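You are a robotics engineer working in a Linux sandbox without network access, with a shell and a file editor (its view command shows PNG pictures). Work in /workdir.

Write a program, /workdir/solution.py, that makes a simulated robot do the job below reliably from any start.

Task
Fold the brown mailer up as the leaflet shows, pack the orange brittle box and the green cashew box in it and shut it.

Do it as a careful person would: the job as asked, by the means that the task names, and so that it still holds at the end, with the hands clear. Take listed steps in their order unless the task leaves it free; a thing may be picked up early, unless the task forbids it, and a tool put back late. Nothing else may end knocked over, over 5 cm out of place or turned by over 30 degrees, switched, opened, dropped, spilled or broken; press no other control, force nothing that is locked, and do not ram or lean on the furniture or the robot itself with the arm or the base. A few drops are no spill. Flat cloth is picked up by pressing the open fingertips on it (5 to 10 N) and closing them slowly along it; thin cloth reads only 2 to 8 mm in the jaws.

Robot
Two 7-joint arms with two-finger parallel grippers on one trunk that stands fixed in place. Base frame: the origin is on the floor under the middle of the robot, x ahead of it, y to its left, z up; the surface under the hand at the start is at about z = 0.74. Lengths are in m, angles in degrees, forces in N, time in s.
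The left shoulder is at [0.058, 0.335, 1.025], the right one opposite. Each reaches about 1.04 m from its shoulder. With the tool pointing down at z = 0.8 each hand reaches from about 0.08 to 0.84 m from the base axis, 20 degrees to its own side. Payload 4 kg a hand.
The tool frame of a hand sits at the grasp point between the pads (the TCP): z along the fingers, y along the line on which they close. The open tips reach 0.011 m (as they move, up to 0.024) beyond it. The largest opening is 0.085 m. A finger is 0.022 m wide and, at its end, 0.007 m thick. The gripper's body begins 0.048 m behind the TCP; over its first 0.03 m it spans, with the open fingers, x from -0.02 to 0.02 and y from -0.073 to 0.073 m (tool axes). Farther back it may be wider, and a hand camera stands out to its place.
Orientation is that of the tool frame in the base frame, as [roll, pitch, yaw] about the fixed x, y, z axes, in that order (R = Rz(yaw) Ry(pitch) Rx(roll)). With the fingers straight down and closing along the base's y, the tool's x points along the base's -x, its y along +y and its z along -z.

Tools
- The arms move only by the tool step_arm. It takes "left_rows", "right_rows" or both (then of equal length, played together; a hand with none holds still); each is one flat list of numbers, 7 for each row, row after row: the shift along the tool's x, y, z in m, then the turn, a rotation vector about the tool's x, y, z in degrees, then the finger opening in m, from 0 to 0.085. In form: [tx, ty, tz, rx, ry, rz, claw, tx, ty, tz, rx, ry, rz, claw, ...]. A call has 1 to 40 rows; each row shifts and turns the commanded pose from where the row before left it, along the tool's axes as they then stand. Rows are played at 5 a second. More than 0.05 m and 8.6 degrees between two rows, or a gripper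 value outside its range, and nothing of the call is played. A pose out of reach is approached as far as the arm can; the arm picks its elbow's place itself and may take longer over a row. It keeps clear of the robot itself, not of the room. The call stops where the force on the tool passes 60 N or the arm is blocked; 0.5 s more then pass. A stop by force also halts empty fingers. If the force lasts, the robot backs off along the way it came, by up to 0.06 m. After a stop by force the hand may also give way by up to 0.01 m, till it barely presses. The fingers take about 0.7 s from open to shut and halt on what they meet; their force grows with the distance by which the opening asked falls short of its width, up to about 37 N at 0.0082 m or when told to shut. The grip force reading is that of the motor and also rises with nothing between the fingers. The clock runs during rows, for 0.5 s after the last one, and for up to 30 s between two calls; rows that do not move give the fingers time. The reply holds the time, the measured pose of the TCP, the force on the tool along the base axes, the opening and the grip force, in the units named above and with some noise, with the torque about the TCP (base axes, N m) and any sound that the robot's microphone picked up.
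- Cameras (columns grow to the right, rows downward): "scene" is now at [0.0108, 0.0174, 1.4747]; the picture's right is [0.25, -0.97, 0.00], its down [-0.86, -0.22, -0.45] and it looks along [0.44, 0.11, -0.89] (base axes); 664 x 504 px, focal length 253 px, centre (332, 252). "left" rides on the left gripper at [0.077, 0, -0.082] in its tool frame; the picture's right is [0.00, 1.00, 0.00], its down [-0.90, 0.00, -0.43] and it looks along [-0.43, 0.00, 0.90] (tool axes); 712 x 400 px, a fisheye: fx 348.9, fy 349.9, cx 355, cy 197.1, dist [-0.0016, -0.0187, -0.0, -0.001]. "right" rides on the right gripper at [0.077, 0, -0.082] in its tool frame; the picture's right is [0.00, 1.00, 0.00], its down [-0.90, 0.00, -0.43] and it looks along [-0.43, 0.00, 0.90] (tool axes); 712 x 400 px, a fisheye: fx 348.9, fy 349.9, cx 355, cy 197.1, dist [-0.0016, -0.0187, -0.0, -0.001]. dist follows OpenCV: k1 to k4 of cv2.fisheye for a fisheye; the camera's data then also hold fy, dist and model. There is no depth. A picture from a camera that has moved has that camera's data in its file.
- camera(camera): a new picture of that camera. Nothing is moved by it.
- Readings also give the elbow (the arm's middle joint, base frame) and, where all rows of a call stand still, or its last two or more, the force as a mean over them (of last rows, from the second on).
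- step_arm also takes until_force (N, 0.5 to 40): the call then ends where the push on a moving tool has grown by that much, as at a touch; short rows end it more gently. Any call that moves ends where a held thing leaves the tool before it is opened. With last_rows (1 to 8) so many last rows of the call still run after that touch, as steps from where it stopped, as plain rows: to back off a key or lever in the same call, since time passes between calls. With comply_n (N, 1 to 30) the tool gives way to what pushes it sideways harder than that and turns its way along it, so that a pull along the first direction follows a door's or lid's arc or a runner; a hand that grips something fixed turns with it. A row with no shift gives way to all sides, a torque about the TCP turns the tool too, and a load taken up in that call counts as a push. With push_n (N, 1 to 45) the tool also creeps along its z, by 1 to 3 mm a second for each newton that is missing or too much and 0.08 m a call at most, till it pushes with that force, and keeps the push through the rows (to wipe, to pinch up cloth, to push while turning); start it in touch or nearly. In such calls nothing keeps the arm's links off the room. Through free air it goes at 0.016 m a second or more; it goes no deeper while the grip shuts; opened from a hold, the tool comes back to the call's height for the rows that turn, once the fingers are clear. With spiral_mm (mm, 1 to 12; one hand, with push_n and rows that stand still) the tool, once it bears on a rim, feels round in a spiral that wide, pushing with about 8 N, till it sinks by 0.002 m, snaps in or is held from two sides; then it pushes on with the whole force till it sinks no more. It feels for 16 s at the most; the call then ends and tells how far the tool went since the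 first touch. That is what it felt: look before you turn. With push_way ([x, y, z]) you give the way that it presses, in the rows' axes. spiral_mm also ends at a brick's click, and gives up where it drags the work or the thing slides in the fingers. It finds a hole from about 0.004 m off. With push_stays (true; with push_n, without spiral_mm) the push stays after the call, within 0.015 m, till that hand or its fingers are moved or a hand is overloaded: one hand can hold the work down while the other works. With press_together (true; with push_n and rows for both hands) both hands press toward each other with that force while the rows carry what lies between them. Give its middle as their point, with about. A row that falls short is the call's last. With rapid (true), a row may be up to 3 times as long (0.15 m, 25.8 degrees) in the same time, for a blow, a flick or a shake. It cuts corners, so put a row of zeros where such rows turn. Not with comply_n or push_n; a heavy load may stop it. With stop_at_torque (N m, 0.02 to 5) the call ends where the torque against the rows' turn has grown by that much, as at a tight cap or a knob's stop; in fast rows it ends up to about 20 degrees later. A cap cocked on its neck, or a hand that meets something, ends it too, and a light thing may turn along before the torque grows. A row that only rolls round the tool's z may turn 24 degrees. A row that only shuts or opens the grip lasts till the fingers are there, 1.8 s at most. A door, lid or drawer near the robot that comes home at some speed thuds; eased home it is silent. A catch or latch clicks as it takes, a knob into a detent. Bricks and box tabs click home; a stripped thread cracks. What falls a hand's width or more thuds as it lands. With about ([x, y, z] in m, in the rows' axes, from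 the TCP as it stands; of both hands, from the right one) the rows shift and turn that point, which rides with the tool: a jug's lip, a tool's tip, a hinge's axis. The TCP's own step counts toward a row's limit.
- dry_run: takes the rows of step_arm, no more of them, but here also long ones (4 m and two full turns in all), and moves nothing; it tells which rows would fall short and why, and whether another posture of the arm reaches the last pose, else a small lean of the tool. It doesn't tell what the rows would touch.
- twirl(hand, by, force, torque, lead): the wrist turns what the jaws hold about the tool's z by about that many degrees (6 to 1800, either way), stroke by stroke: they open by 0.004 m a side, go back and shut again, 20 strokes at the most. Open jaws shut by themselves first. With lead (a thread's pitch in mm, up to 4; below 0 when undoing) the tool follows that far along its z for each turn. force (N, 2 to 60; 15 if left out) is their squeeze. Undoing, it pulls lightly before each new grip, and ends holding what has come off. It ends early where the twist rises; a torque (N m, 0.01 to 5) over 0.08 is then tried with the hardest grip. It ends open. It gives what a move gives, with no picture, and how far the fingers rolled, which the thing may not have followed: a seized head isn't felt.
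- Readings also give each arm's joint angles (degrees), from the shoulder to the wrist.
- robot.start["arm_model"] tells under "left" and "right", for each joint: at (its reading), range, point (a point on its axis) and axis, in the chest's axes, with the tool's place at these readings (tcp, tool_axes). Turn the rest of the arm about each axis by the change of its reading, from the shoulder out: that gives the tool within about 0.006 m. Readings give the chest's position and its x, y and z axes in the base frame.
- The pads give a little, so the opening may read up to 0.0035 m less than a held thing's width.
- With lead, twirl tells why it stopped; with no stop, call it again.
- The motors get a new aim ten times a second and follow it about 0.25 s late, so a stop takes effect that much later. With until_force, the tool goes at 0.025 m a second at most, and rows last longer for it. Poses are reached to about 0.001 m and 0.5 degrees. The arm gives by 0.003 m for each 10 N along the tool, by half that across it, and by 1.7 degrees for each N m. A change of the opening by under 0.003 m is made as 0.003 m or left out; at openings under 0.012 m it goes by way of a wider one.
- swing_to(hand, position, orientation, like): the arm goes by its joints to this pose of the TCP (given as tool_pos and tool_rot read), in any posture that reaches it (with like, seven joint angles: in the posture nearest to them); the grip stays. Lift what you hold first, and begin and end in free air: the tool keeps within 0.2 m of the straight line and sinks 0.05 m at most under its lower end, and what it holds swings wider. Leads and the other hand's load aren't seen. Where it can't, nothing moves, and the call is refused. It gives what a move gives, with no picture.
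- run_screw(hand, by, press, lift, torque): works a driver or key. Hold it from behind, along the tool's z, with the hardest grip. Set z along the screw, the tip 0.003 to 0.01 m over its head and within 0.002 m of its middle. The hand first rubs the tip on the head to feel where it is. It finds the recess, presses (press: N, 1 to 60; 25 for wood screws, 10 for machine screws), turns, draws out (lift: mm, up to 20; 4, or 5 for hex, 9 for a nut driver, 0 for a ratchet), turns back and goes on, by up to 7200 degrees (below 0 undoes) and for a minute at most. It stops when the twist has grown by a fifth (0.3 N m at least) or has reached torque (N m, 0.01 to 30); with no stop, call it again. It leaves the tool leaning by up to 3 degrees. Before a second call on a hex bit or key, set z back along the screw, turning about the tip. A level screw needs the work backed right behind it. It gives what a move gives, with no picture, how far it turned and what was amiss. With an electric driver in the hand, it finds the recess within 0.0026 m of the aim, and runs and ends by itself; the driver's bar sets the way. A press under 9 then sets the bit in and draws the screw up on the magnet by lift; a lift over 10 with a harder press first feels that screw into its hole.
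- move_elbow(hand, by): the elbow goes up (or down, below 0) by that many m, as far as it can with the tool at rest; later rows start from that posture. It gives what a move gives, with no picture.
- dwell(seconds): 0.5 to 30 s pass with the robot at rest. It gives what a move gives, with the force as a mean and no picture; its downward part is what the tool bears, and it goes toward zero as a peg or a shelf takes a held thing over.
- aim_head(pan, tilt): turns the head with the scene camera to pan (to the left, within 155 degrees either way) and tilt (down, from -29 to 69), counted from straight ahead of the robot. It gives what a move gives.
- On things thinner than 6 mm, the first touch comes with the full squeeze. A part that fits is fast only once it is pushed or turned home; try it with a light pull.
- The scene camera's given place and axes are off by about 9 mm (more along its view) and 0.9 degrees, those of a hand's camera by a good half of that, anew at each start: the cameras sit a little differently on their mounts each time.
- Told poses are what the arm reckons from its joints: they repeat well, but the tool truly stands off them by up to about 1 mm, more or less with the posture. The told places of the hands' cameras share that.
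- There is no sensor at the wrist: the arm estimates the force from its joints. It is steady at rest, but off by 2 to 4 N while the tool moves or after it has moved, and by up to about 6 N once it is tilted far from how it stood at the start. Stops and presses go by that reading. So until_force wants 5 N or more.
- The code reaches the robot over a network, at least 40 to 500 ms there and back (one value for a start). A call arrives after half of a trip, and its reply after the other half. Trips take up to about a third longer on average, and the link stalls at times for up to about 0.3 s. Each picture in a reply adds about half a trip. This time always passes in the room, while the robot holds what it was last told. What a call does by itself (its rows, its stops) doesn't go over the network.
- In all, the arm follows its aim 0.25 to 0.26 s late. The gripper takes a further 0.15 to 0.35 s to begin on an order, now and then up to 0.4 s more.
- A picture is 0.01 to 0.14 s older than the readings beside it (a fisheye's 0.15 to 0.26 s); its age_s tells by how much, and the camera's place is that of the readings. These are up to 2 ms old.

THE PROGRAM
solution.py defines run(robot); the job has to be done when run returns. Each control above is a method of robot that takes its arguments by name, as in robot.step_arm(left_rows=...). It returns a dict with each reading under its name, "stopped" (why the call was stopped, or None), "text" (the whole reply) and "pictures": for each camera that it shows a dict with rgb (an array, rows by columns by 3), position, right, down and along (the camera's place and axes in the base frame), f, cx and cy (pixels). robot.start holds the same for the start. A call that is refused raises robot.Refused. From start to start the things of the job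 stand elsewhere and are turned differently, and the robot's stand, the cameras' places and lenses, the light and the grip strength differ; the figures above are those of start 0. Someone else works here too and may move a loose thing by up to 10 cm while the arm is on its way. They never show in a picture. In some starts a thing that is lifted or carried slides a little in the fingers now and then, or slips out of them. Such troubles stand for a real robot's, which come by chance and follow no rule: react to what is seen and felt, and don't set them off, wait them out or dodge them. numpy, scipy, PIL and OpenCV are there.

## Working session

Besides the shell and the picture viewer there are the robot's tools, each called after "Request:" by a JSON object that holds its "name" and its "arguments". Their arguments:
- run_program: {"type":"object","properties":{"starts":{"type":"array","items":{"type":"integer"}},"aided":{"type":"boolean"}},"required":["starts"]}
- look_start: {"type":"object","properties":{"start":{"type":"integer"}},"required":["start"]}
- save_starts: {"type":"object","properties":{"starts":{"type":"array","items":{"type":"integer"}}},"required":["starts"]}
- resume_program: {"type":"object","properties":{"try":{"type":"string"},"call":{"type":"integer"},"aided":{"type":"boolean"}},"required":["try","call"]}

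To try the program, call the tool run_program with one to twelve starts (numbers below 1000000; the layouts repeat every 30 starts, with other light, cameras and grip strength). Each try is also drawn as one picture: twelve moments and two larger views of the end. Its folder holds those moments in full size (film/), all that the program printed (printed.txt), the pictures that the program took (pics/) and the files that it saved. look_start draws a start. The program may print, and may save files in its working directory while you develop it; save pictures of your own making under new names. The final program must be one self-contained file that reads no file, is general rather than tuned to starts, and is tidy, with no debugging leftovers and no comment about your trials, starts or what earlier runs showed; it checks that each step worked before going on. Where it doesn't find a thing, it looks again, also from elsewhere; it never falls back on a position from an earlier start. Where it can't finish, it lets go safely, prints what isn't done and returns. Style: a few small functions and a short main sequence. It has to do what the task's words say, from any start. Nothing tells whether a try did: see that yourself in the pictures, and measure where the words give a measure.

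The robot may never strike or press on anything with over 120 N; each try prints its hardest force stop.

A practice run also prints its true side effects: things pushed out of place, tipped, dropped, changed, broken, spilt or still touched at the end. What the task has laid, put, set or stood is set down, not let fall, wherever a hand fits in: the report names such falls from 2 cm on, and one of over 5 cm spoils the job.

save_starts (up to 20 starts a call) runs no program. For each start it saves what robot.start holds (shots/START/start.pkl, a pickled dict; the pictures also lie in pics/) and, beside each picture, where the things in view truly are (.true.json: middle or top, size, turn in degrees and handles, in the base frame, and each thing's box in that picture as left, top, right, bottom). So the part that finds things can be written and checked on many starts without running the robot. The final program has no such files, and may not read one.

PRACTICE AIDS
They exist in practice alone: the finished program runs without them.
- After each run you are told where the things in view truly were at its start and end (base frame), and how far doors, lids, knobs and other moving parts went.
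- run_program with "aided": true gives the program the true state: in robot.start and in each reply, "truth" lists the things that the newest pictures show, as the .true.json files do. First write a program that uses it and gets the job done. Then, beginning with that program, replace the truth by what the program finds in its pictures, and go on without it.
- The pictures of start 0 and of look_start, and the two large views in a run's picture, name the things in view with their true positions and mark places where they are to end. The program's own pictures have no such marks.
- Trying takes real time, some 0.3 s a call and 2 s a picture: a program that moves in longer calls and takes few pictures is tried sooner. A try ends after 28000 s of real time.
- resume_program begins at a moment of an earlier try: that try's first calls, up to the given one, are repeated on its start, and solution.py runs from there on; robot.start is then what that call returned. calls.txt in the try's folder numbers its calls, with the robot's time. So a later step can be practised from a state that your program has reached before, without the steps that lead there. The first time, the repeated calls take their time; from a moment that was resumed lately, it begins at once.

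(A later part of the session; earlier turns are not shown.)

```bash
cd /workdir && cat steps.py && cat e5.py && cat e7.py
```

```text
def drag(rig, L, R, x, y):
    """Slide the blank under two fingertips until it lies square at (x, y)."""
    for _ in range(6):
        box = locate(rig)
        turn = (-90 - box.yaw + 180) % 360 - 180
        if abs(turn) < 2 and np.linalg.norm(box.o[:2] - [x, y]) < 0.008:
            return
        part = min(1, 50 / max(abs(turn), 1))
        mid = Frame(0, 0, box.yaw + part * turn / 2)
        pair = max(([(135, 0), (-135, 0)], [(0, 185), (0, -85)]), key=lambda p: abs((mid.R @ [*np.subtract(*p), 0])[1]))
        pair = sorted(pair, key=lambda p: (mid.R @ [*p, 0])[1])
        hub = np.array([0, 0.065, 0])
        start, end = box.o + box.R @ hub, np.array([x + hub[1], y, TABLE])
        def poses(t, z):
            f = Frame(0, 0, box.yaw + t * part * turn)
            f.o = start + (end - start) * (t if part == 1 else min(1, 2 * t)) - f.R @ hub
            return [(f.point([*p, z]) + [0, 0, reach(0)], DOWN, 0) for p in pair]
        rig.box = Frame(x, y, -90)
        r, l = poses(0, 20)
        rig.play(right=R.route(r, 120), left=L.route(l, 120))
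        way = [poses(0, -2)] + [poses(t, -2) for t in np.linspace(0, 1, 7)] + [poses(1, 60)]
        rig.play(right=[p[0] for p in way[:-1]], left=[p[1] for p in way[:-1]], step=0.015); say(rig, 'dragged')
        rig.play(right=[way[-1][0]], left=[way[-1][1]])


def hold(H, tip, depth=14, height=120, **how):
    H.go(H.at([*tip, 25], **how), height)
    H.move(H.at([*tip, 8 - depth if how.get('lean') else 2 - depth], **how))


def upper(spot):
    return spot[0] - 2.7 * spot[1], -spot[1]


def raise_wall(rig, A, H, e):
    """A lifts the ear of the back (e = 1) or front (e = -1) wall and then the wall by that ear; H holds the base."""
    hold(H, (20, 32 * e), 22, cam=270, to=-15 if e > 0 else 5, lean=42); say(rig, 'hold')
    cam = 180 - 90 * e
    def at(u, z, lean=8, w=50): return A.at([u, 92 * e, z], cam, 0, lean, w, e)
    A.go(at(169, 15))
    A.move(at(169, -1), at(152, -1), step=0.004); say(rig, 'edge')
    A.move(*[at(92 + 60 * cs(a)[0], 60 * cs(a)[1] - 0.5) for a in (5, 10, 20, 30, 40, 50, 58)]); say(rig, 'ear58')
    A.move(at(150, 50), at(175, 42, 20), at(175, 10, 45), at(128, 10, 45)); say(rig, 'under')
    def grip(a, w=0, out=0):
        tip = rot('x', e * a) @ [119 + out, 30 * e, 19 + out] + [0, 61.5 * e, 1.4]
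        return A.at(tip, cam, 0, 45, w, spin=e * a)
    A.move(grip(0, 24), grip(0, 12), grip(0), grip(0), grip(0)); say(rig, 'pinch')
    top = 62 if e > 0 else 50
    A.move(*map(grip, np.linspace(0, top, 8))); say(rig, f'wall')
    A.move(*map(grip, np.linspace(top, top / 2, 4)), grip(top / 2, 30), grip(top / 2, 30), grip(top / 2, 30, 35)); say(rig, 'let go')
    def press(a): return A.touch(upper(folded(150, e * 78, (EAR, a), (WALL[e], 23))), cam, 0, 20)
    A.move(A.at([150, e * 75, 75], cam, 0, 20), press(40), press(15), press(-7)); say(rig, 'flat')
    A.move(press(50)); say(rig, 'up')


def crease_back(rig, A, H):
    hold(H, (55, -92), 22, 80, cam=270, to=-45, lean=45); say(rig, 'hold')
    def at(a, u=130):
        spot = folded(np.interp(a, [82, 92], [u, 10]), np.interp(a, [82, 92], [200, 112]), (WALL[1], a))
        return A.touch(spot, 90, np.interp(a, [50, 82, 92], [0, 20, 70]), np.interp(a, [82, 92, 120], [50, 30, 15]), np.interp(a, [20, 80], [14, 0]))
    A.go(at(20, 185), 130); A.move(at(20)); say(rig, 'behind')
    for a0, a in ((20, 60), (60, 82), (82, 92), (92, 110), (110, 125), (125, 139)):
        A.move(*map(at, np.linspace(a0, a, 7))); say(rig, f'B{a}')
    rig.last = rig.robot.dwell(seconds=10); say(rig, 'held')
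    A.move(*map(at, (120, 100, 92)), A.at([10, 140, 60], 90, 70, 30)); say(rig, 'off')
    A.move(A.at([220, 130, 80], 90, 40, 30)); say(rig, 'out')


def crease_front(rig, A, H):
    hold(H, (15, 11), 18, 120, cam=270, to=0, lean=28); say(rig, 'hold')
    def at(a):
        c, s = cs(a)
        r = np.interp(a, [80, 110], [63, 48])
        return A.at([30, -61.5 - r * c - 12.5, 1.4 + r * s - np.interp(a, [20, 80, 110], [12, 17, 0])], 270, 0, np.interp(a, [20, 90], [0, 25]))
    A.go(A.at([30, -145, 8]), 120); say(rig, 'behind')
    for a0, a in ((17, 90), (90, 105), (105, 120), (120, 141)):
        A.move(*map(at, np.linspace(a0, a, 8))); say(rig, f'F{a}')
    rig.last = rig.robot.dwell(seconds=10); say(rig, 'held')
    A.move(at(100), at(60)); say(rig, 'off')
    park(rig, A, H)


def fold_ear(rig, A, e, wall=77):
    def at(a, d=47):
        spot = folded(100 + d, e * 77, (EAR, a), (WALL[e], wall))
        if e > 0:
            return A.touch(spot, 270, np.interp(a, [0, 45, 145], [45, 15, -15]), np.interp(a, [90, 145], [43, 35]))
        return A.touch(spot, 270, np.interp(a, [0, 45, 145], [-30, 0, 25]), 28)
    A.go(at(-15, 70 + 20 * e), 110); A.move(at(-15)); say(rig, 'behind')
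    for a0, a in ((-15, 45), (45, 100), (100, 150)):
        A.move(*map(at, np.linspace(a0, a, 7))); say(rig, f'ear{e}_{a}')
    rig.last = rig.robot.dwell(seconds=10)
    A.move(*map(at, (130, 110, 90, 70)), at(60, 60)); say(rig, 'off')


def fold_ears(rig, A, H):
    hold(H, (20, 0), 15, 120, cam=270, to=0, lean=15); say(rig, 'hold')
    for e in (1, -1):
        fold_ear(rig, A, e)
    park(rig, A, H)


def park(rig, *hands):
    rig.play(**{h.name: h.route(h.at([170, -50, 140], 270, 0, 10), 110) for h in hands}, step=0.045, turn=8.5); say(rig, 'parked')


def lift_side(rig, A, H):
    hold(H, (18, 0), 18, 120, cam=270, to=0, lean=3); say(rig, 'hold')
    def outer(u, z): return A.at([u, 0, z], 270, 0, 8, 50, -1)
    A.go(outer(245, 15))
    A.move(outer(245, -1), outer(230, -1), step=0.004); say(rig, 'edge')
    def arc(a):
        r = np.interp(a, [25, 45], [66, 63])
        return outer(164 + r * cs(a)[0], r * cs(a)[1] - 0.5)
    for part in ((5, 10, 20), (25, 30), (40,), (50, 55)):
        A.move(*map(arc, part)); say(rig, f'side{part[-1]}')
    A.move(outer(225, 55), outer(270, 55), A.at([255, 0, 40], 270, 0, 30), A.at([255, 0, 8], 270, 0, 30)); say(rig, 'behind')
    for part in ((0, 10, 20), (30, 40, 50), (60, 70, 80, 90)):
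        A.move(*[side_pose(A, a, 25) for a in part]); say(rig, f'up{part[-1]}')
    A.move(*[side_pose(A, a, 25) for a in (70, 50, 35)]); say(rig, 'back')


def side_pose(A, a, b, w=0):
    top = min(b - 10, 90)
    p, n = folded(218, 0, (INNER, b - top), (TOP, top), (OUTER, a))
    lean = np.interp(a, [30, 85], [30, 0])
    out = np.array([cs(lean)[0], 0, -cs(lean)[1]])
    return A.at(p + 4.5 * (n * abs(n @ out) + out), 270, 0, lean, w, 1)


def hold_ears(rig, H):
    def at(z, w): return H.at([100, 0, z], 180, w=w)
    H.go(at(80, 85), 110); say(rig, 'above')
    H.move(at(68, 85), at(59, 85), step=0.004); say(rig, 'on ears')
    for part in ((81, 77, 73), (69, 65, 61), (57, 53, 53, 53)):
        H.move(*[at(np.interp(w, [53, 85], [49, 58]), w) for w in part]); say(rig, f'ears{part[-1]}')


def roll_side(rig, A):
    A.move(*[side_pose(A, a, 30) for a in (50, 60, 70, 80, 90)], *[side_pose(A, 90, 30, w) for w in (15, 30, 45, 60, 75, 75)]); say(rig, 'fork')
    A.move(*[side_pose(A, 90, x, 75) for x in np.linspace(30, 135, 15)]); say(rig, f'over')
    def at(u, z, w, side=0): return A.at([u, 30, z], 270, 270, 33, w, side)
    A.move(at(66, 33, 75, 1), *[at(u, 27, w, 1) for u, w in ((70, 65), (74, 55), (74, 45), (74, 37), (74, 32), (74, 32))]); say(rig, 'outer')
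    A.move(*[at(105, 22, w, -1) for w in (26, 22, 18, 14, 8.3, 8.3, 8.3)]); say(rig, 'inner')
    rig.clicks = 0
    A.move(at(97, -5, 8.3), step=0.003); say(rig, 'press')
    for shut in (6, 6, 3, 0):
        A.move(*[at(97, -7, 14)] * 5); say(rig, f'loose {rig.clicks}')
        if rig.clicks:
            break
        A.move(*[at(97, -6, shut)] * 5); say(rig, 'shut')
    A.move(at(99, 10, 14), at(100, 20, 25), at(100, 24, 40), at(100, 24, 40), at(100, 90, 40)); say(rig, 'up')


def settle(rig, A, H):
    park(rig, A)
    H.move(H.at([100, 0, 45], w=6))
    rig.box = Frame(0.45, -0.2, -90)
    H.move(H.at([100, 0, 45], w=6), step=0.015)
    H.move(*[H.at([100, 0, 46], w=35)] * 3, H.at([100, 0, 85], w=35)); say(rig, 'free')


def fold_side(rig, A, H, first):
    lift_side(rig, A, H)
    H.move(H.at([18, 0, 80], 270, 0, 3)); locate(rig)
    if first:
        hold_ears(rig, H)
    else:
        H.move(H.at([100, 0, 85], w=35), H.at([100, 0, 45], w=35), *[H.at([100, 0, 45], w=6)] * 3, H.at([100, 0, 41], w=6)); say(rig, 'hold')
    roll_side(rig, A)
    if first:
        H.move(H.at([100, -4, 64], 180, w=53), H.at([100, -15, 90], 180, w=53)); say(rig, 'free')
    else:
        settle(rig, A, H)
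    park(rig, A, H)


def pack(rig, L, name, width, u):
    t = [t for t in rig.robot.camera(camera='scene')['truth'] if t['name'].startswith(name)][0]
    R = tool((t['yaw'] - 190) % 180 + 190)
    def over(z, w): return np.array([*t['centre'][:2], TABLE + z / 1000 + reach(w / 1000)]), R, w / 1000
    L.go(over(50, width + 24), 150); say(rig, 'over')
    L.move(over(6, width + 24), *[over(3, width - 4)] * 4); say(rig, 'grip')
    def at(u, z, w): return L.at([u, 4, z], w=w)
    L.go(L.at([240, -20, 90], w=width - 4), 110)
    L.move(L.at([u, -10, 90], w=width - 4), at(u, 90, width - 4)); say(rig, 'carried')
    L.move(at(u, 15, width - 4), at(u, 8, width - 4), at(u, 5.5, width - 4)); say(rig, 'down')
    L.move(*[at(u, 6.5, width + 7)] * 4, at(u, 35, width + 7)); say(rig, 'open')
    if u > 0:
        L.move(at(0, 35, 20), *[at(-18, 35, 0)] * 3, at(-18, 8, 0), at(-6, 8, 0), at(6, 8, 0), at(15, 8, 0), at(10, 35, 0)); say(rig, 'nudged')
    L.move(L.at([0, 0, 85], w=40), L.at([240, -20, 85], w=40))
    for t in rig.last['truth']:
        if t['name'].startswith(name): note('   item', (1000 * rig.box.R.T @ (t['centre'] - rig.box.o)).round(), t['yaw'] - rig.box.yaw)


def fold_flap(rig, A, H):
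    def wing(z, w): return H.at([130, 61.5, z], 0, 0, 15, w)
    H.go(wing(185, 40), 200); say(rig, 'over wing')
    H.move(wing(135, 40), *[wing(135, 0)] * 4); say(rig, 'pinched')
    def at(a, d=45): return A.touch(folded(-76, 244 + d, (FLAP, a), (WALL[1], 90)), 270, 0, 28)
    A.go(at(-20), 275); say(rig, 'behind')
    for a0, a in ((-20, 45), (45, 90), (90, 120), (120, 142)):
        A.move(*map(at, np.linspace(a0, a, 7))); say(rig, f'T{a}')
    rig.last = rig.robot.dwell(seconds=10); say(rig, 'held')
    A.move(*map(at, (120, 100, 80, 55)), A.at([100, 0, 215], 270, 0, 28)); say(rig, 'off')
    H.move(*[wing(136, 40)] * 3, wing(190, 40), H.at([130, -50, 190], 0, 0, 15, 40))


def fold_wing(rig, A, H):
    def wall(z, w, v=-61.5): return H.at([-5, v, z], 0, 0, 10, w)
    H.go(wall(75, 30, -85), 110)
    if A.s < 0: rig.last = rig.robot.move_elbow(hand='left', by=0.2); say(rig, 'elbow')
    H.move(wall(72, 30), wall(35, 30), *[wall(35, 0)] * 4, wall(29, 0)); say(rig, 'wall')
    def at(a, d=45): return A.touch(folded(91.8 + d, 185, (WING, a), (WALL[1], 90)), 180, np.interp(a, [0, 60, 140], [20, 0, -25]), np.interp(a, [90, 150], [50, 56]))
    A.go(at(20, 95), 130); A.move(at(-20, 85), at(-20)); say(rig, 'behind')
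    for a0, a in ((-20, 45), (45, 90), (90, 145), (145, 160)):
        A.move(*map(at, np.linspace(a0, a, 7))); say(rig, f'W{a}')
    rig.last = rig.robot.dwell(seconds=10); say(rig, 'held')
    A.move(*map(at, (120, 100, 80, 55)), at(55, 70)); say(rig, 'off')
    H.move(wall(35, 0), *[wall(36, 30)] * 3, wall(72, 30), wall(75, 30, -85))
    park(rig, A, H)


def hold_rim(rig, H):
    def at(z, u=108): return H.at([u, 0, z], 0, 0, 30)
    H.go(at(80, 140), 110)
    H.move(at(75), at(51)); say(rig, 'rim')


def fork(A, lid, flap, a, w=None, tilt=50):
    """The back fingertip on the lid, `a` mm from its corner; the front one keeps the flap at its angle."""
    p, n = folded(-40, 244 - a, (LID, lid), (WALL[1], 90))
    if w is None:
        b = a * cs(tilt)[0] / -cs(tilt + flap)[0]
        w = a * cs(tilt)[1] + b * cs(tilt + flap)[1] + 3.5
    return A.at(p, 0, 270, lid - tilt, w, -1)


def shut_lid(rig, A, H):
    hold_rim(rig, H)
    p = A.at([-40, 72, 147], 0, w=85, side=-1)
    A.go(p, 250); say(rig, 'fork')
    for part in ((0, 5, 10), (15, 20, 25), (30, 35, 40), (45, 50)):
        A.move(*[fork(A, x, 0, 40, 85, x) for x in part]); say(rig, f'L{part[-1]}')
    for part in ((75, 85), (95, 105), (110, 116, 116, 116)):
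        A.move(*[fork(A, 50, x, np.interp(x, [75, 116], [40, 55])) for x in part]); say(rig, f'T{part[-1]}')
    for part in ((54, 58), (62, 66), (69,)):
        A.move(*[fork(A, x, 116, 55) for x in part]); say(rig, f'L{part[-1]}')
    A.move(*[fork(A, 69, 0, 55, 85)] * 3); say(rig, 'opened')
    for part in ((73, 77), (81, 85), (89, 93)):
        A.move(*[fork(A, x, 0, 55, 85, x - 19) for x in part]); say(rig, f'L{part[-1]}')
    rig.last = rig.robot.dwell(seconds=10); say(rig, 'held')
    A.move(A.at([-40, -20, 110], 0, w=85, side=-1)); say(rig, 'up')
    park(rig, A)
    park(rig, H)

def locate(rig):
    if not any(t['name'] == 'brown mailer' for t in rig.last['truth']): note('no truth')
    rig.box = true_frame(rig.last)
    return rig.box

def run(robot):
    rig = Rig(robot); L, R = Hand(rig, 'left'), Hand(rig, 'right')
    drag(rig, L, R, 0.485, -0.22)
    raise_wall(rig, R, L, 1)
    if angles(rig)['B'] < 15: return
    locate(rig); crease_back(rig, R, L)
    locate(rig); raise_wall(rig, R, L, -1)
    if angles(rig)['F'] < 12: return
    locate(rig); crease_front(rig, R, L)
    locate(rig); fold_ears(rig, R, L)
    global QLOG; QLOG = 'left'
    locate(rig); fold_ears(rig, L, R)
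    QLOG = None
    locate(rig); fold_side(rig, R, L)

def run(robot):
    global QLOG
    rig = Rig(robot); L, R = Hand(rig, 'left'), Hand(rig, 'right')
    locate(rig)
    fold_wing(rig, R, L); locate(rig)
    if angles(rig)['rw'] < 85: return
    QLOG = 'left'
    fold_wing(rig, L, R); snap(rig, 'scene'); locate(rig)
    if angles(rig)['lw'] < 85: return
    QLOG = None
    shut_lid(rig, R, L); snap(rig, 'scene')
```

```bash
cd /workdir && cat v2.py
```

```text
import sys,time,json,cam
exec(open('src/a_model.py').read()+open('src/b_vision.py').read())
def tframe(path,name='brown mailer'):
    T=json.load(open(path))['things']; m=[t for t in T if t['name']==name]; return Frame(*m[0]['centre'][:2],m[0]['yaw']) if m else None
def err(b,T,mod=360): return f'{(b.o[0]-T.o[0])*1000:5.1f} {(b.o[1]-T.o[1])*1000:5.1f} {(b.yaw-T.yaw+mod/2)%mod-mod/2:5.1f}' if T else 'none'
if __name__=='__main__':
  for i in range(30):
    M={k:np.zeros(6) for k in ('scene','left','right')}
    V=[View(n,cam.load(f'shots/{i}/pics/000_{n}.png'),M) for n in M]; p=f'shots/{i}/pics/000_scene.true.json'
    b=search(V[0],'brown',mailer_shape,Frame(0.45,-0.1,0),{},range(0,360,5))
    sh,b,a=fit(V,'brown',mailer_shape,b,{},True); s=f'{i:2d} {err(b,tframe(p))} {sh:.2f}'
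    for c,n in (('orange','orange brittle box'),('green','green cashew box')):
        S=carton_shape(c); b=search(V[0],c,S,Frame(0.45,0.2,0),{},range(0,180,15)); sh,b,_=fit(V[:1],c,S,b,{}); sh2,b2,_=fit(V[1:2],c,S,b,{})
        s+=f' | {err(b,tframe(p,n),180)} {sh:.2f} / {err(b2,tframe(p,n),180)} {sh2:.2f}'
    print(s)
```

```bash
cd /workdir && for f in e6.py e8.py e9.py; do echo "## $f"; cat $f; done; ls runs; ls runs/051_start2; cat runs/051_start2/log.txt | cut -c1-220
```

```text
## e6.py

def locate(rig):
    if not any(t['name'] == 'brown mailer' for t in rig.last['truth']): note('no truth')
    rig.box = true_frame(rig.last)
    return rig.box

def run(robot):
    rig = Rig(robot); L, R = Hand(rig, 'left'), Hand(rig, 'right')
    locate(rig); lift_side(rig, R, L)
    L.move(L.at([25, 0, 60], 270, 0, 15)); locate(rig)
    hold_ears(rig, L); roll_side(rig, R)
    L.move(*[L.at([100, 0, 4], w=30)] * 4); say(rig, 'free')
    park(rig, L, R); snap(rig, 'scene')
## e8.py

def locate(rig):
    if not any(t['name'] == 'brown mailer' for t in rig.last['truth']): note('no truth')
    rig.box = true_frame(rig.last)
    return rig.box

def seat(rig, A, H):
    def at(z, w, u=106, side=-1): return A.at([u, 30, z], 270, 270, 33, w, side)
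    A.move(at(28, 75, 74, 1)); say(rig, 'leant')
    A.move(*[at(26, w, 75, 1) for w in (65, 55, 45, 37, 31, 31, 31)]); say(rig, 'outer')
    A.move(*[at(22, w) for w in (26, 22, 18, 18, 18)]); say(rig, 'inner')
    for z, w in ((16, 18), (12, 18), (12, 15), (8, 15), (4, 15), (0, 15), (0, 12), (0, 0)):
        A.move(*[at(z, w)] * 4, step=0.002); say(rig, f'press{z},{w}'); note('   ', rig.box.R.T @ rig.last['right_moment'], rig.last['right_grasp_force'])
    snap(rig, 'right')
    A.move(at(18, 0), step=0.004); say(rig, 'eased')
    A.move(*[at(24, w, 100, 0) for w in (20, 40, 60, 75, 75, 75)]); say(rig, 'open')
    A.move(at(90, 75, 100, 0)); say(rig, 'up')

def run(robot):
    rig = Rig(robot); L, R = Hand(rig, 'left'), Hand(rig, 'right')
    locate(rig); seat(rig, R, L)
    L.move(L.at([99, -10, 90], 180, w=48)); say(rig, 'free')
    snap(rig, 'right')
    park(rig, L, R); snap(rig, 'scene')
## e9.py

def locate(rig):
    if not any(t['name'] == 'brown mailer' for t in rig.last['truth']): note('no truth')
    rig.box = true_frame(rig.last)
    return rig.box

def run(robot):
    rig = Rig(robot); L, A = Hand(rig, 'left'), Hand(rig, 'right')
    locate(rig); say(rig, 'start')
    def at(u, z, w, side=0): return A.at([u, 30, z], 270, 270, 33, w, side)
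    def more():
        a = angles(rig); note('     ', a.get('ro'), a.get('rt'), a.get('ri'), rig.last['right_width'], rig.last['right_grasp_force'], rig.last.get('heard'))
    A.move(*[at(105, 22, w, -1) for w in (26, 22, 18, 14, 8.3, 8.3, 8.3)]); say(rig, 'inner'); more()
    A.move(at(98, -5, 8.3), step=0.003); say(rig, f'press'); more()
    for z, w in ((-6, 14), (-5, 6), (-6, 14), (-7, 3), (-8, 14), (-7, 0), (-8, 14)):
        if rig.last.get('heard'): break
        A.move(*[at(98, z, w)] * 5); say(rig, f'cycle{w}'); more()
    A.move(at(99, 18, 14), step=0.004); say(rig, 'eased')
    A.move(*[at(100, 24, w) for w in (20, 40, 60, 60)]); say(rig, 'open')
    A.move(at(100, 90, 60)); say(rig, 'up')
003_start0
004_start4
005_start2
006_start2
007_start2
008_start2
009_start2
010_start2
011_start2
012_start2
013_start2
014_start2
015_start2
016_start2
017_start2
018_start2
019_start2
019_start32
019_start62
020_start2
021_start2
022_start2
023_start2
024_start2
025_start2
026_start2
027_start2
028_start2
029_start2
030_start2
031_start2
032_start2
033_start2
034_start2
035_start2
036_start2
037_start2
038_start2
039_start2
040_start2
041_start2
042_start2
043_start2
044_start2
045_start2
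046_start2
047_start2
048_start2
049_start2
050_start2
051_start2
calls.txt
film
film.png
log.txt
pics
printed.txt
solution.py
[wall] L6,-61,36 w3 f-3,0,10 R98,-3,215 f-1,1,-1 | M0,0,1 y-0 B=90 F=90 T=84 li=86 lo=90 lt=93 ri=88 ro=90 rt=92
[behind] L7,-61,36 w3 f-3,1,8 R130,88,125 f-1,1,-1 | M0,0,1 y-0
[W45] L7,-61,36 w3 f-4,-0,8 R132,39,125 f-1,3,-2 | M1,-0,3 y-0 tilt1 LID=8 rw=24
[W90] L7,-61,36 w3 f-3,0,11 R101,17,125 f1,1,-3 | M1,-0,3 y-0 tilt1 LID=6 rw=89
[W145] L7,-61,36 w3 f-3,1,8 R61,28,125 f0,-1,-3 | M0,0,1 y-0 LID=-1 rw=142
[W160] L7,-61,36 w3 f-2,1,10 R52,39,125 f-0,-1,-4 | M0,0,1 y-0 rw=154
[held] L7,-60,35 w3 f-2,1,8 R52,39,125 f-0,-1,-4 | M1,-0,1 y-0
[off] L7,-61,35 w3 f-1,1,7 R141,11,125 f-0,0,-1 | M1,-0,1 y-0 rw=91
[parked] L-169,-50,140 f1,2,3 R171,-49,139 f0,1,-1 | M0,0,1 y-0
[elbow] L-169,-49,140 f-1,1,1 R-4,-85,75 w30 f-0,1,0 <left hand out of reach, approached as far as the arm can: row 1> q38,29,-5,98,-7,47,141 e0.22,0.21,1.39 | M0,0,1 y-0
[wall] L-169,-49,140 f-1,1,1 R-5,-61,34 w3 f-2,-2,12 q38,29,-5,98,-7,47,141 e0.22,0.21,1.39 | M-1,1,1 y1
[behind] L-129,89,126 f0,3,2 R-5,-61,34 w3 f-2,-1,10 q13,54,-5,75,-52,66,101 e0.39,0.26,1.28 | M-1,1,1 y1
[W45] L-132,39,125 f-1,5,2 R-5,-61,34 w3 f-2,-2,10 q10,43,-12,102,-67,44,125 e0.34,0.29,1.33 | M-1,1,3 y1 tilt2 LID=9 lw=25
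[W90] L-101,17,125 f-3,3,3 R-5,-61,34 w3 f-1,-1,13 q12,40,-20,114,-99,26,157 e0.32,0.28,1.35 | M-1,1,3 y1 tilt1 LID=6 lw=91
[W145] L-59,29,126 f-2,1,2 R-5,-61,34 w3 f-1,-1,12 q53,41,23,122,-135,48,175 e0.23,0.11,1.34 | M-1,1,1 y1 LID=-1 lw=142
[W160] L-51,39,126 f-0,1,3 R-5,-61,34 w3 f-0,-0,11 q60,44,34,120,-133,54,167 e0.21,0.07,1.32 | M-1,1,1 y1 LID=-3 lw=151
[held] L-51,39,126 f-1,1,4 R-5,-61,33 w3 f-2,-0,10 q60,44,34,120,-133,54,168 e0.21,0.07,1.32 | M-1,1,1 y1
[off] L-140,11,126 f1,3,2 R-5,-61,33 w3 f-2,-0,10 q41,42,33,112,-90,68,140 e0.28,0.15,1.33 | M-1,2,1 y1 LID=-1 lw=89
[parked] L-170,-50,140 f-1,2,2 R170,-49,140 f-1,1,-1 q67,32,38,99,-34,54,165 e0.15,0.13,1.38 | M0,1,1 y1
  all: lw=89 rw=91 lt=93 rt=92 lo=90 ro=90 li=86 ri=88 T=84 LID=-1 F=90 B=89
[rim] L-106,1,64 f-2,-2,22 R170,-52,140 f-1,1,-1 | M0,0,1 y-1
[fork] L-106,1,64 f-2,-2,22 R-40,29,147 w85 f-1,0,-1 | M0,1,1 y-1
[L10] L-106,1,63 f-2,-2,22 R-40,7,143 w85 f-1,3,-1 | M0,1,1 y-1 LID=7
[L25] L-106,1,63 f-2,-2,22 R-40,-12,138 w85 f-2,4,-0 | M0,1,1 y-1 LID=21
[L40] L-106,1,63 f-2,-1,21 R-40,-31,127 w85 f-1,4,1 | M0,1,1 y-1 LID=36
[L50] L-106,1,63 f-2,-1,21 R-40,-41,117 w85 f-1,2,2 | M0,1,1 y-1 LID=47
[T85] L-106,1,63 f-2,-1,21 R-40,-29,116 w66 f-1,1,2 | M0,1,1 y-1
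[T105] L-106,1,63 f-2,-1,21 R-40,-20,110 w58 f-1,0,2 | M0,1,1 y-1 T=102
[T116] L-106,1,63 f-2,-1,21 R-40,-14,108 w55 f-2,-2,3 | M0,1,1 y-1 T=114
[L58] L-106,1,63 f-2,-1,22 R-40,-19,96 w55 f-0,2,1 | M0,1,1 y-1 LID=54
[L66] L-106,1,63 f-2,-1,21 R-39,-22,85 w55 f-1,2,1 | M0,1,1 y-1 LID=62
[L69] L-106,1,63 f-1,-1,21 R-39,-23,81 w55 f-1,2,-1 | M0,1,1 y-1 LID=66
[opened] L-105,1,61 f-2,-0,16 R-40,-38,76 w86 f-0,1,-1 | M6,-14,1 y-6 F=88 LID=62 T=103
[L77] L-105,2,61 f-1,0,16 R-40,-39,68 w85 f-1,1,2 | M6,-14,1 y-6 LID=69
[L85] L-105,2,60 f-1,0,16 R-40,-42,60 w85 f-2,-0,3 | M6,-14,1 y-6 LID=79 T=99
[L93] L-105,2,60 f-2,0,15 R-40,-43,51 w86 f-4,-1,1 | M6,-14,1 y-6 LID=89 T=91
[held] L-106,2,59 f-1,1,14 R-40,-43,50 w85 f-4,-0,1 | M6,-13,1 y-6
[up] L-106,2,59 f-1,2,15 R-40,-62,110 w85 f-0,2,0 | M6,-13,1 y-6
[parked] L-106,2,59 f-2,2,14 R171,-50,140 f-1,1,-0 | M6,-13,1 y-6
[parked] L-169,-49,140 f1,2,0 R171,-50,140 f-1,1,-1 | M6,-13,1 y-6
  all: rt=91 lt=92 rw=91 ro=90 ri=88 lw=89 lo=90 li=87 LID=89 T=90 F=89 B=91
```

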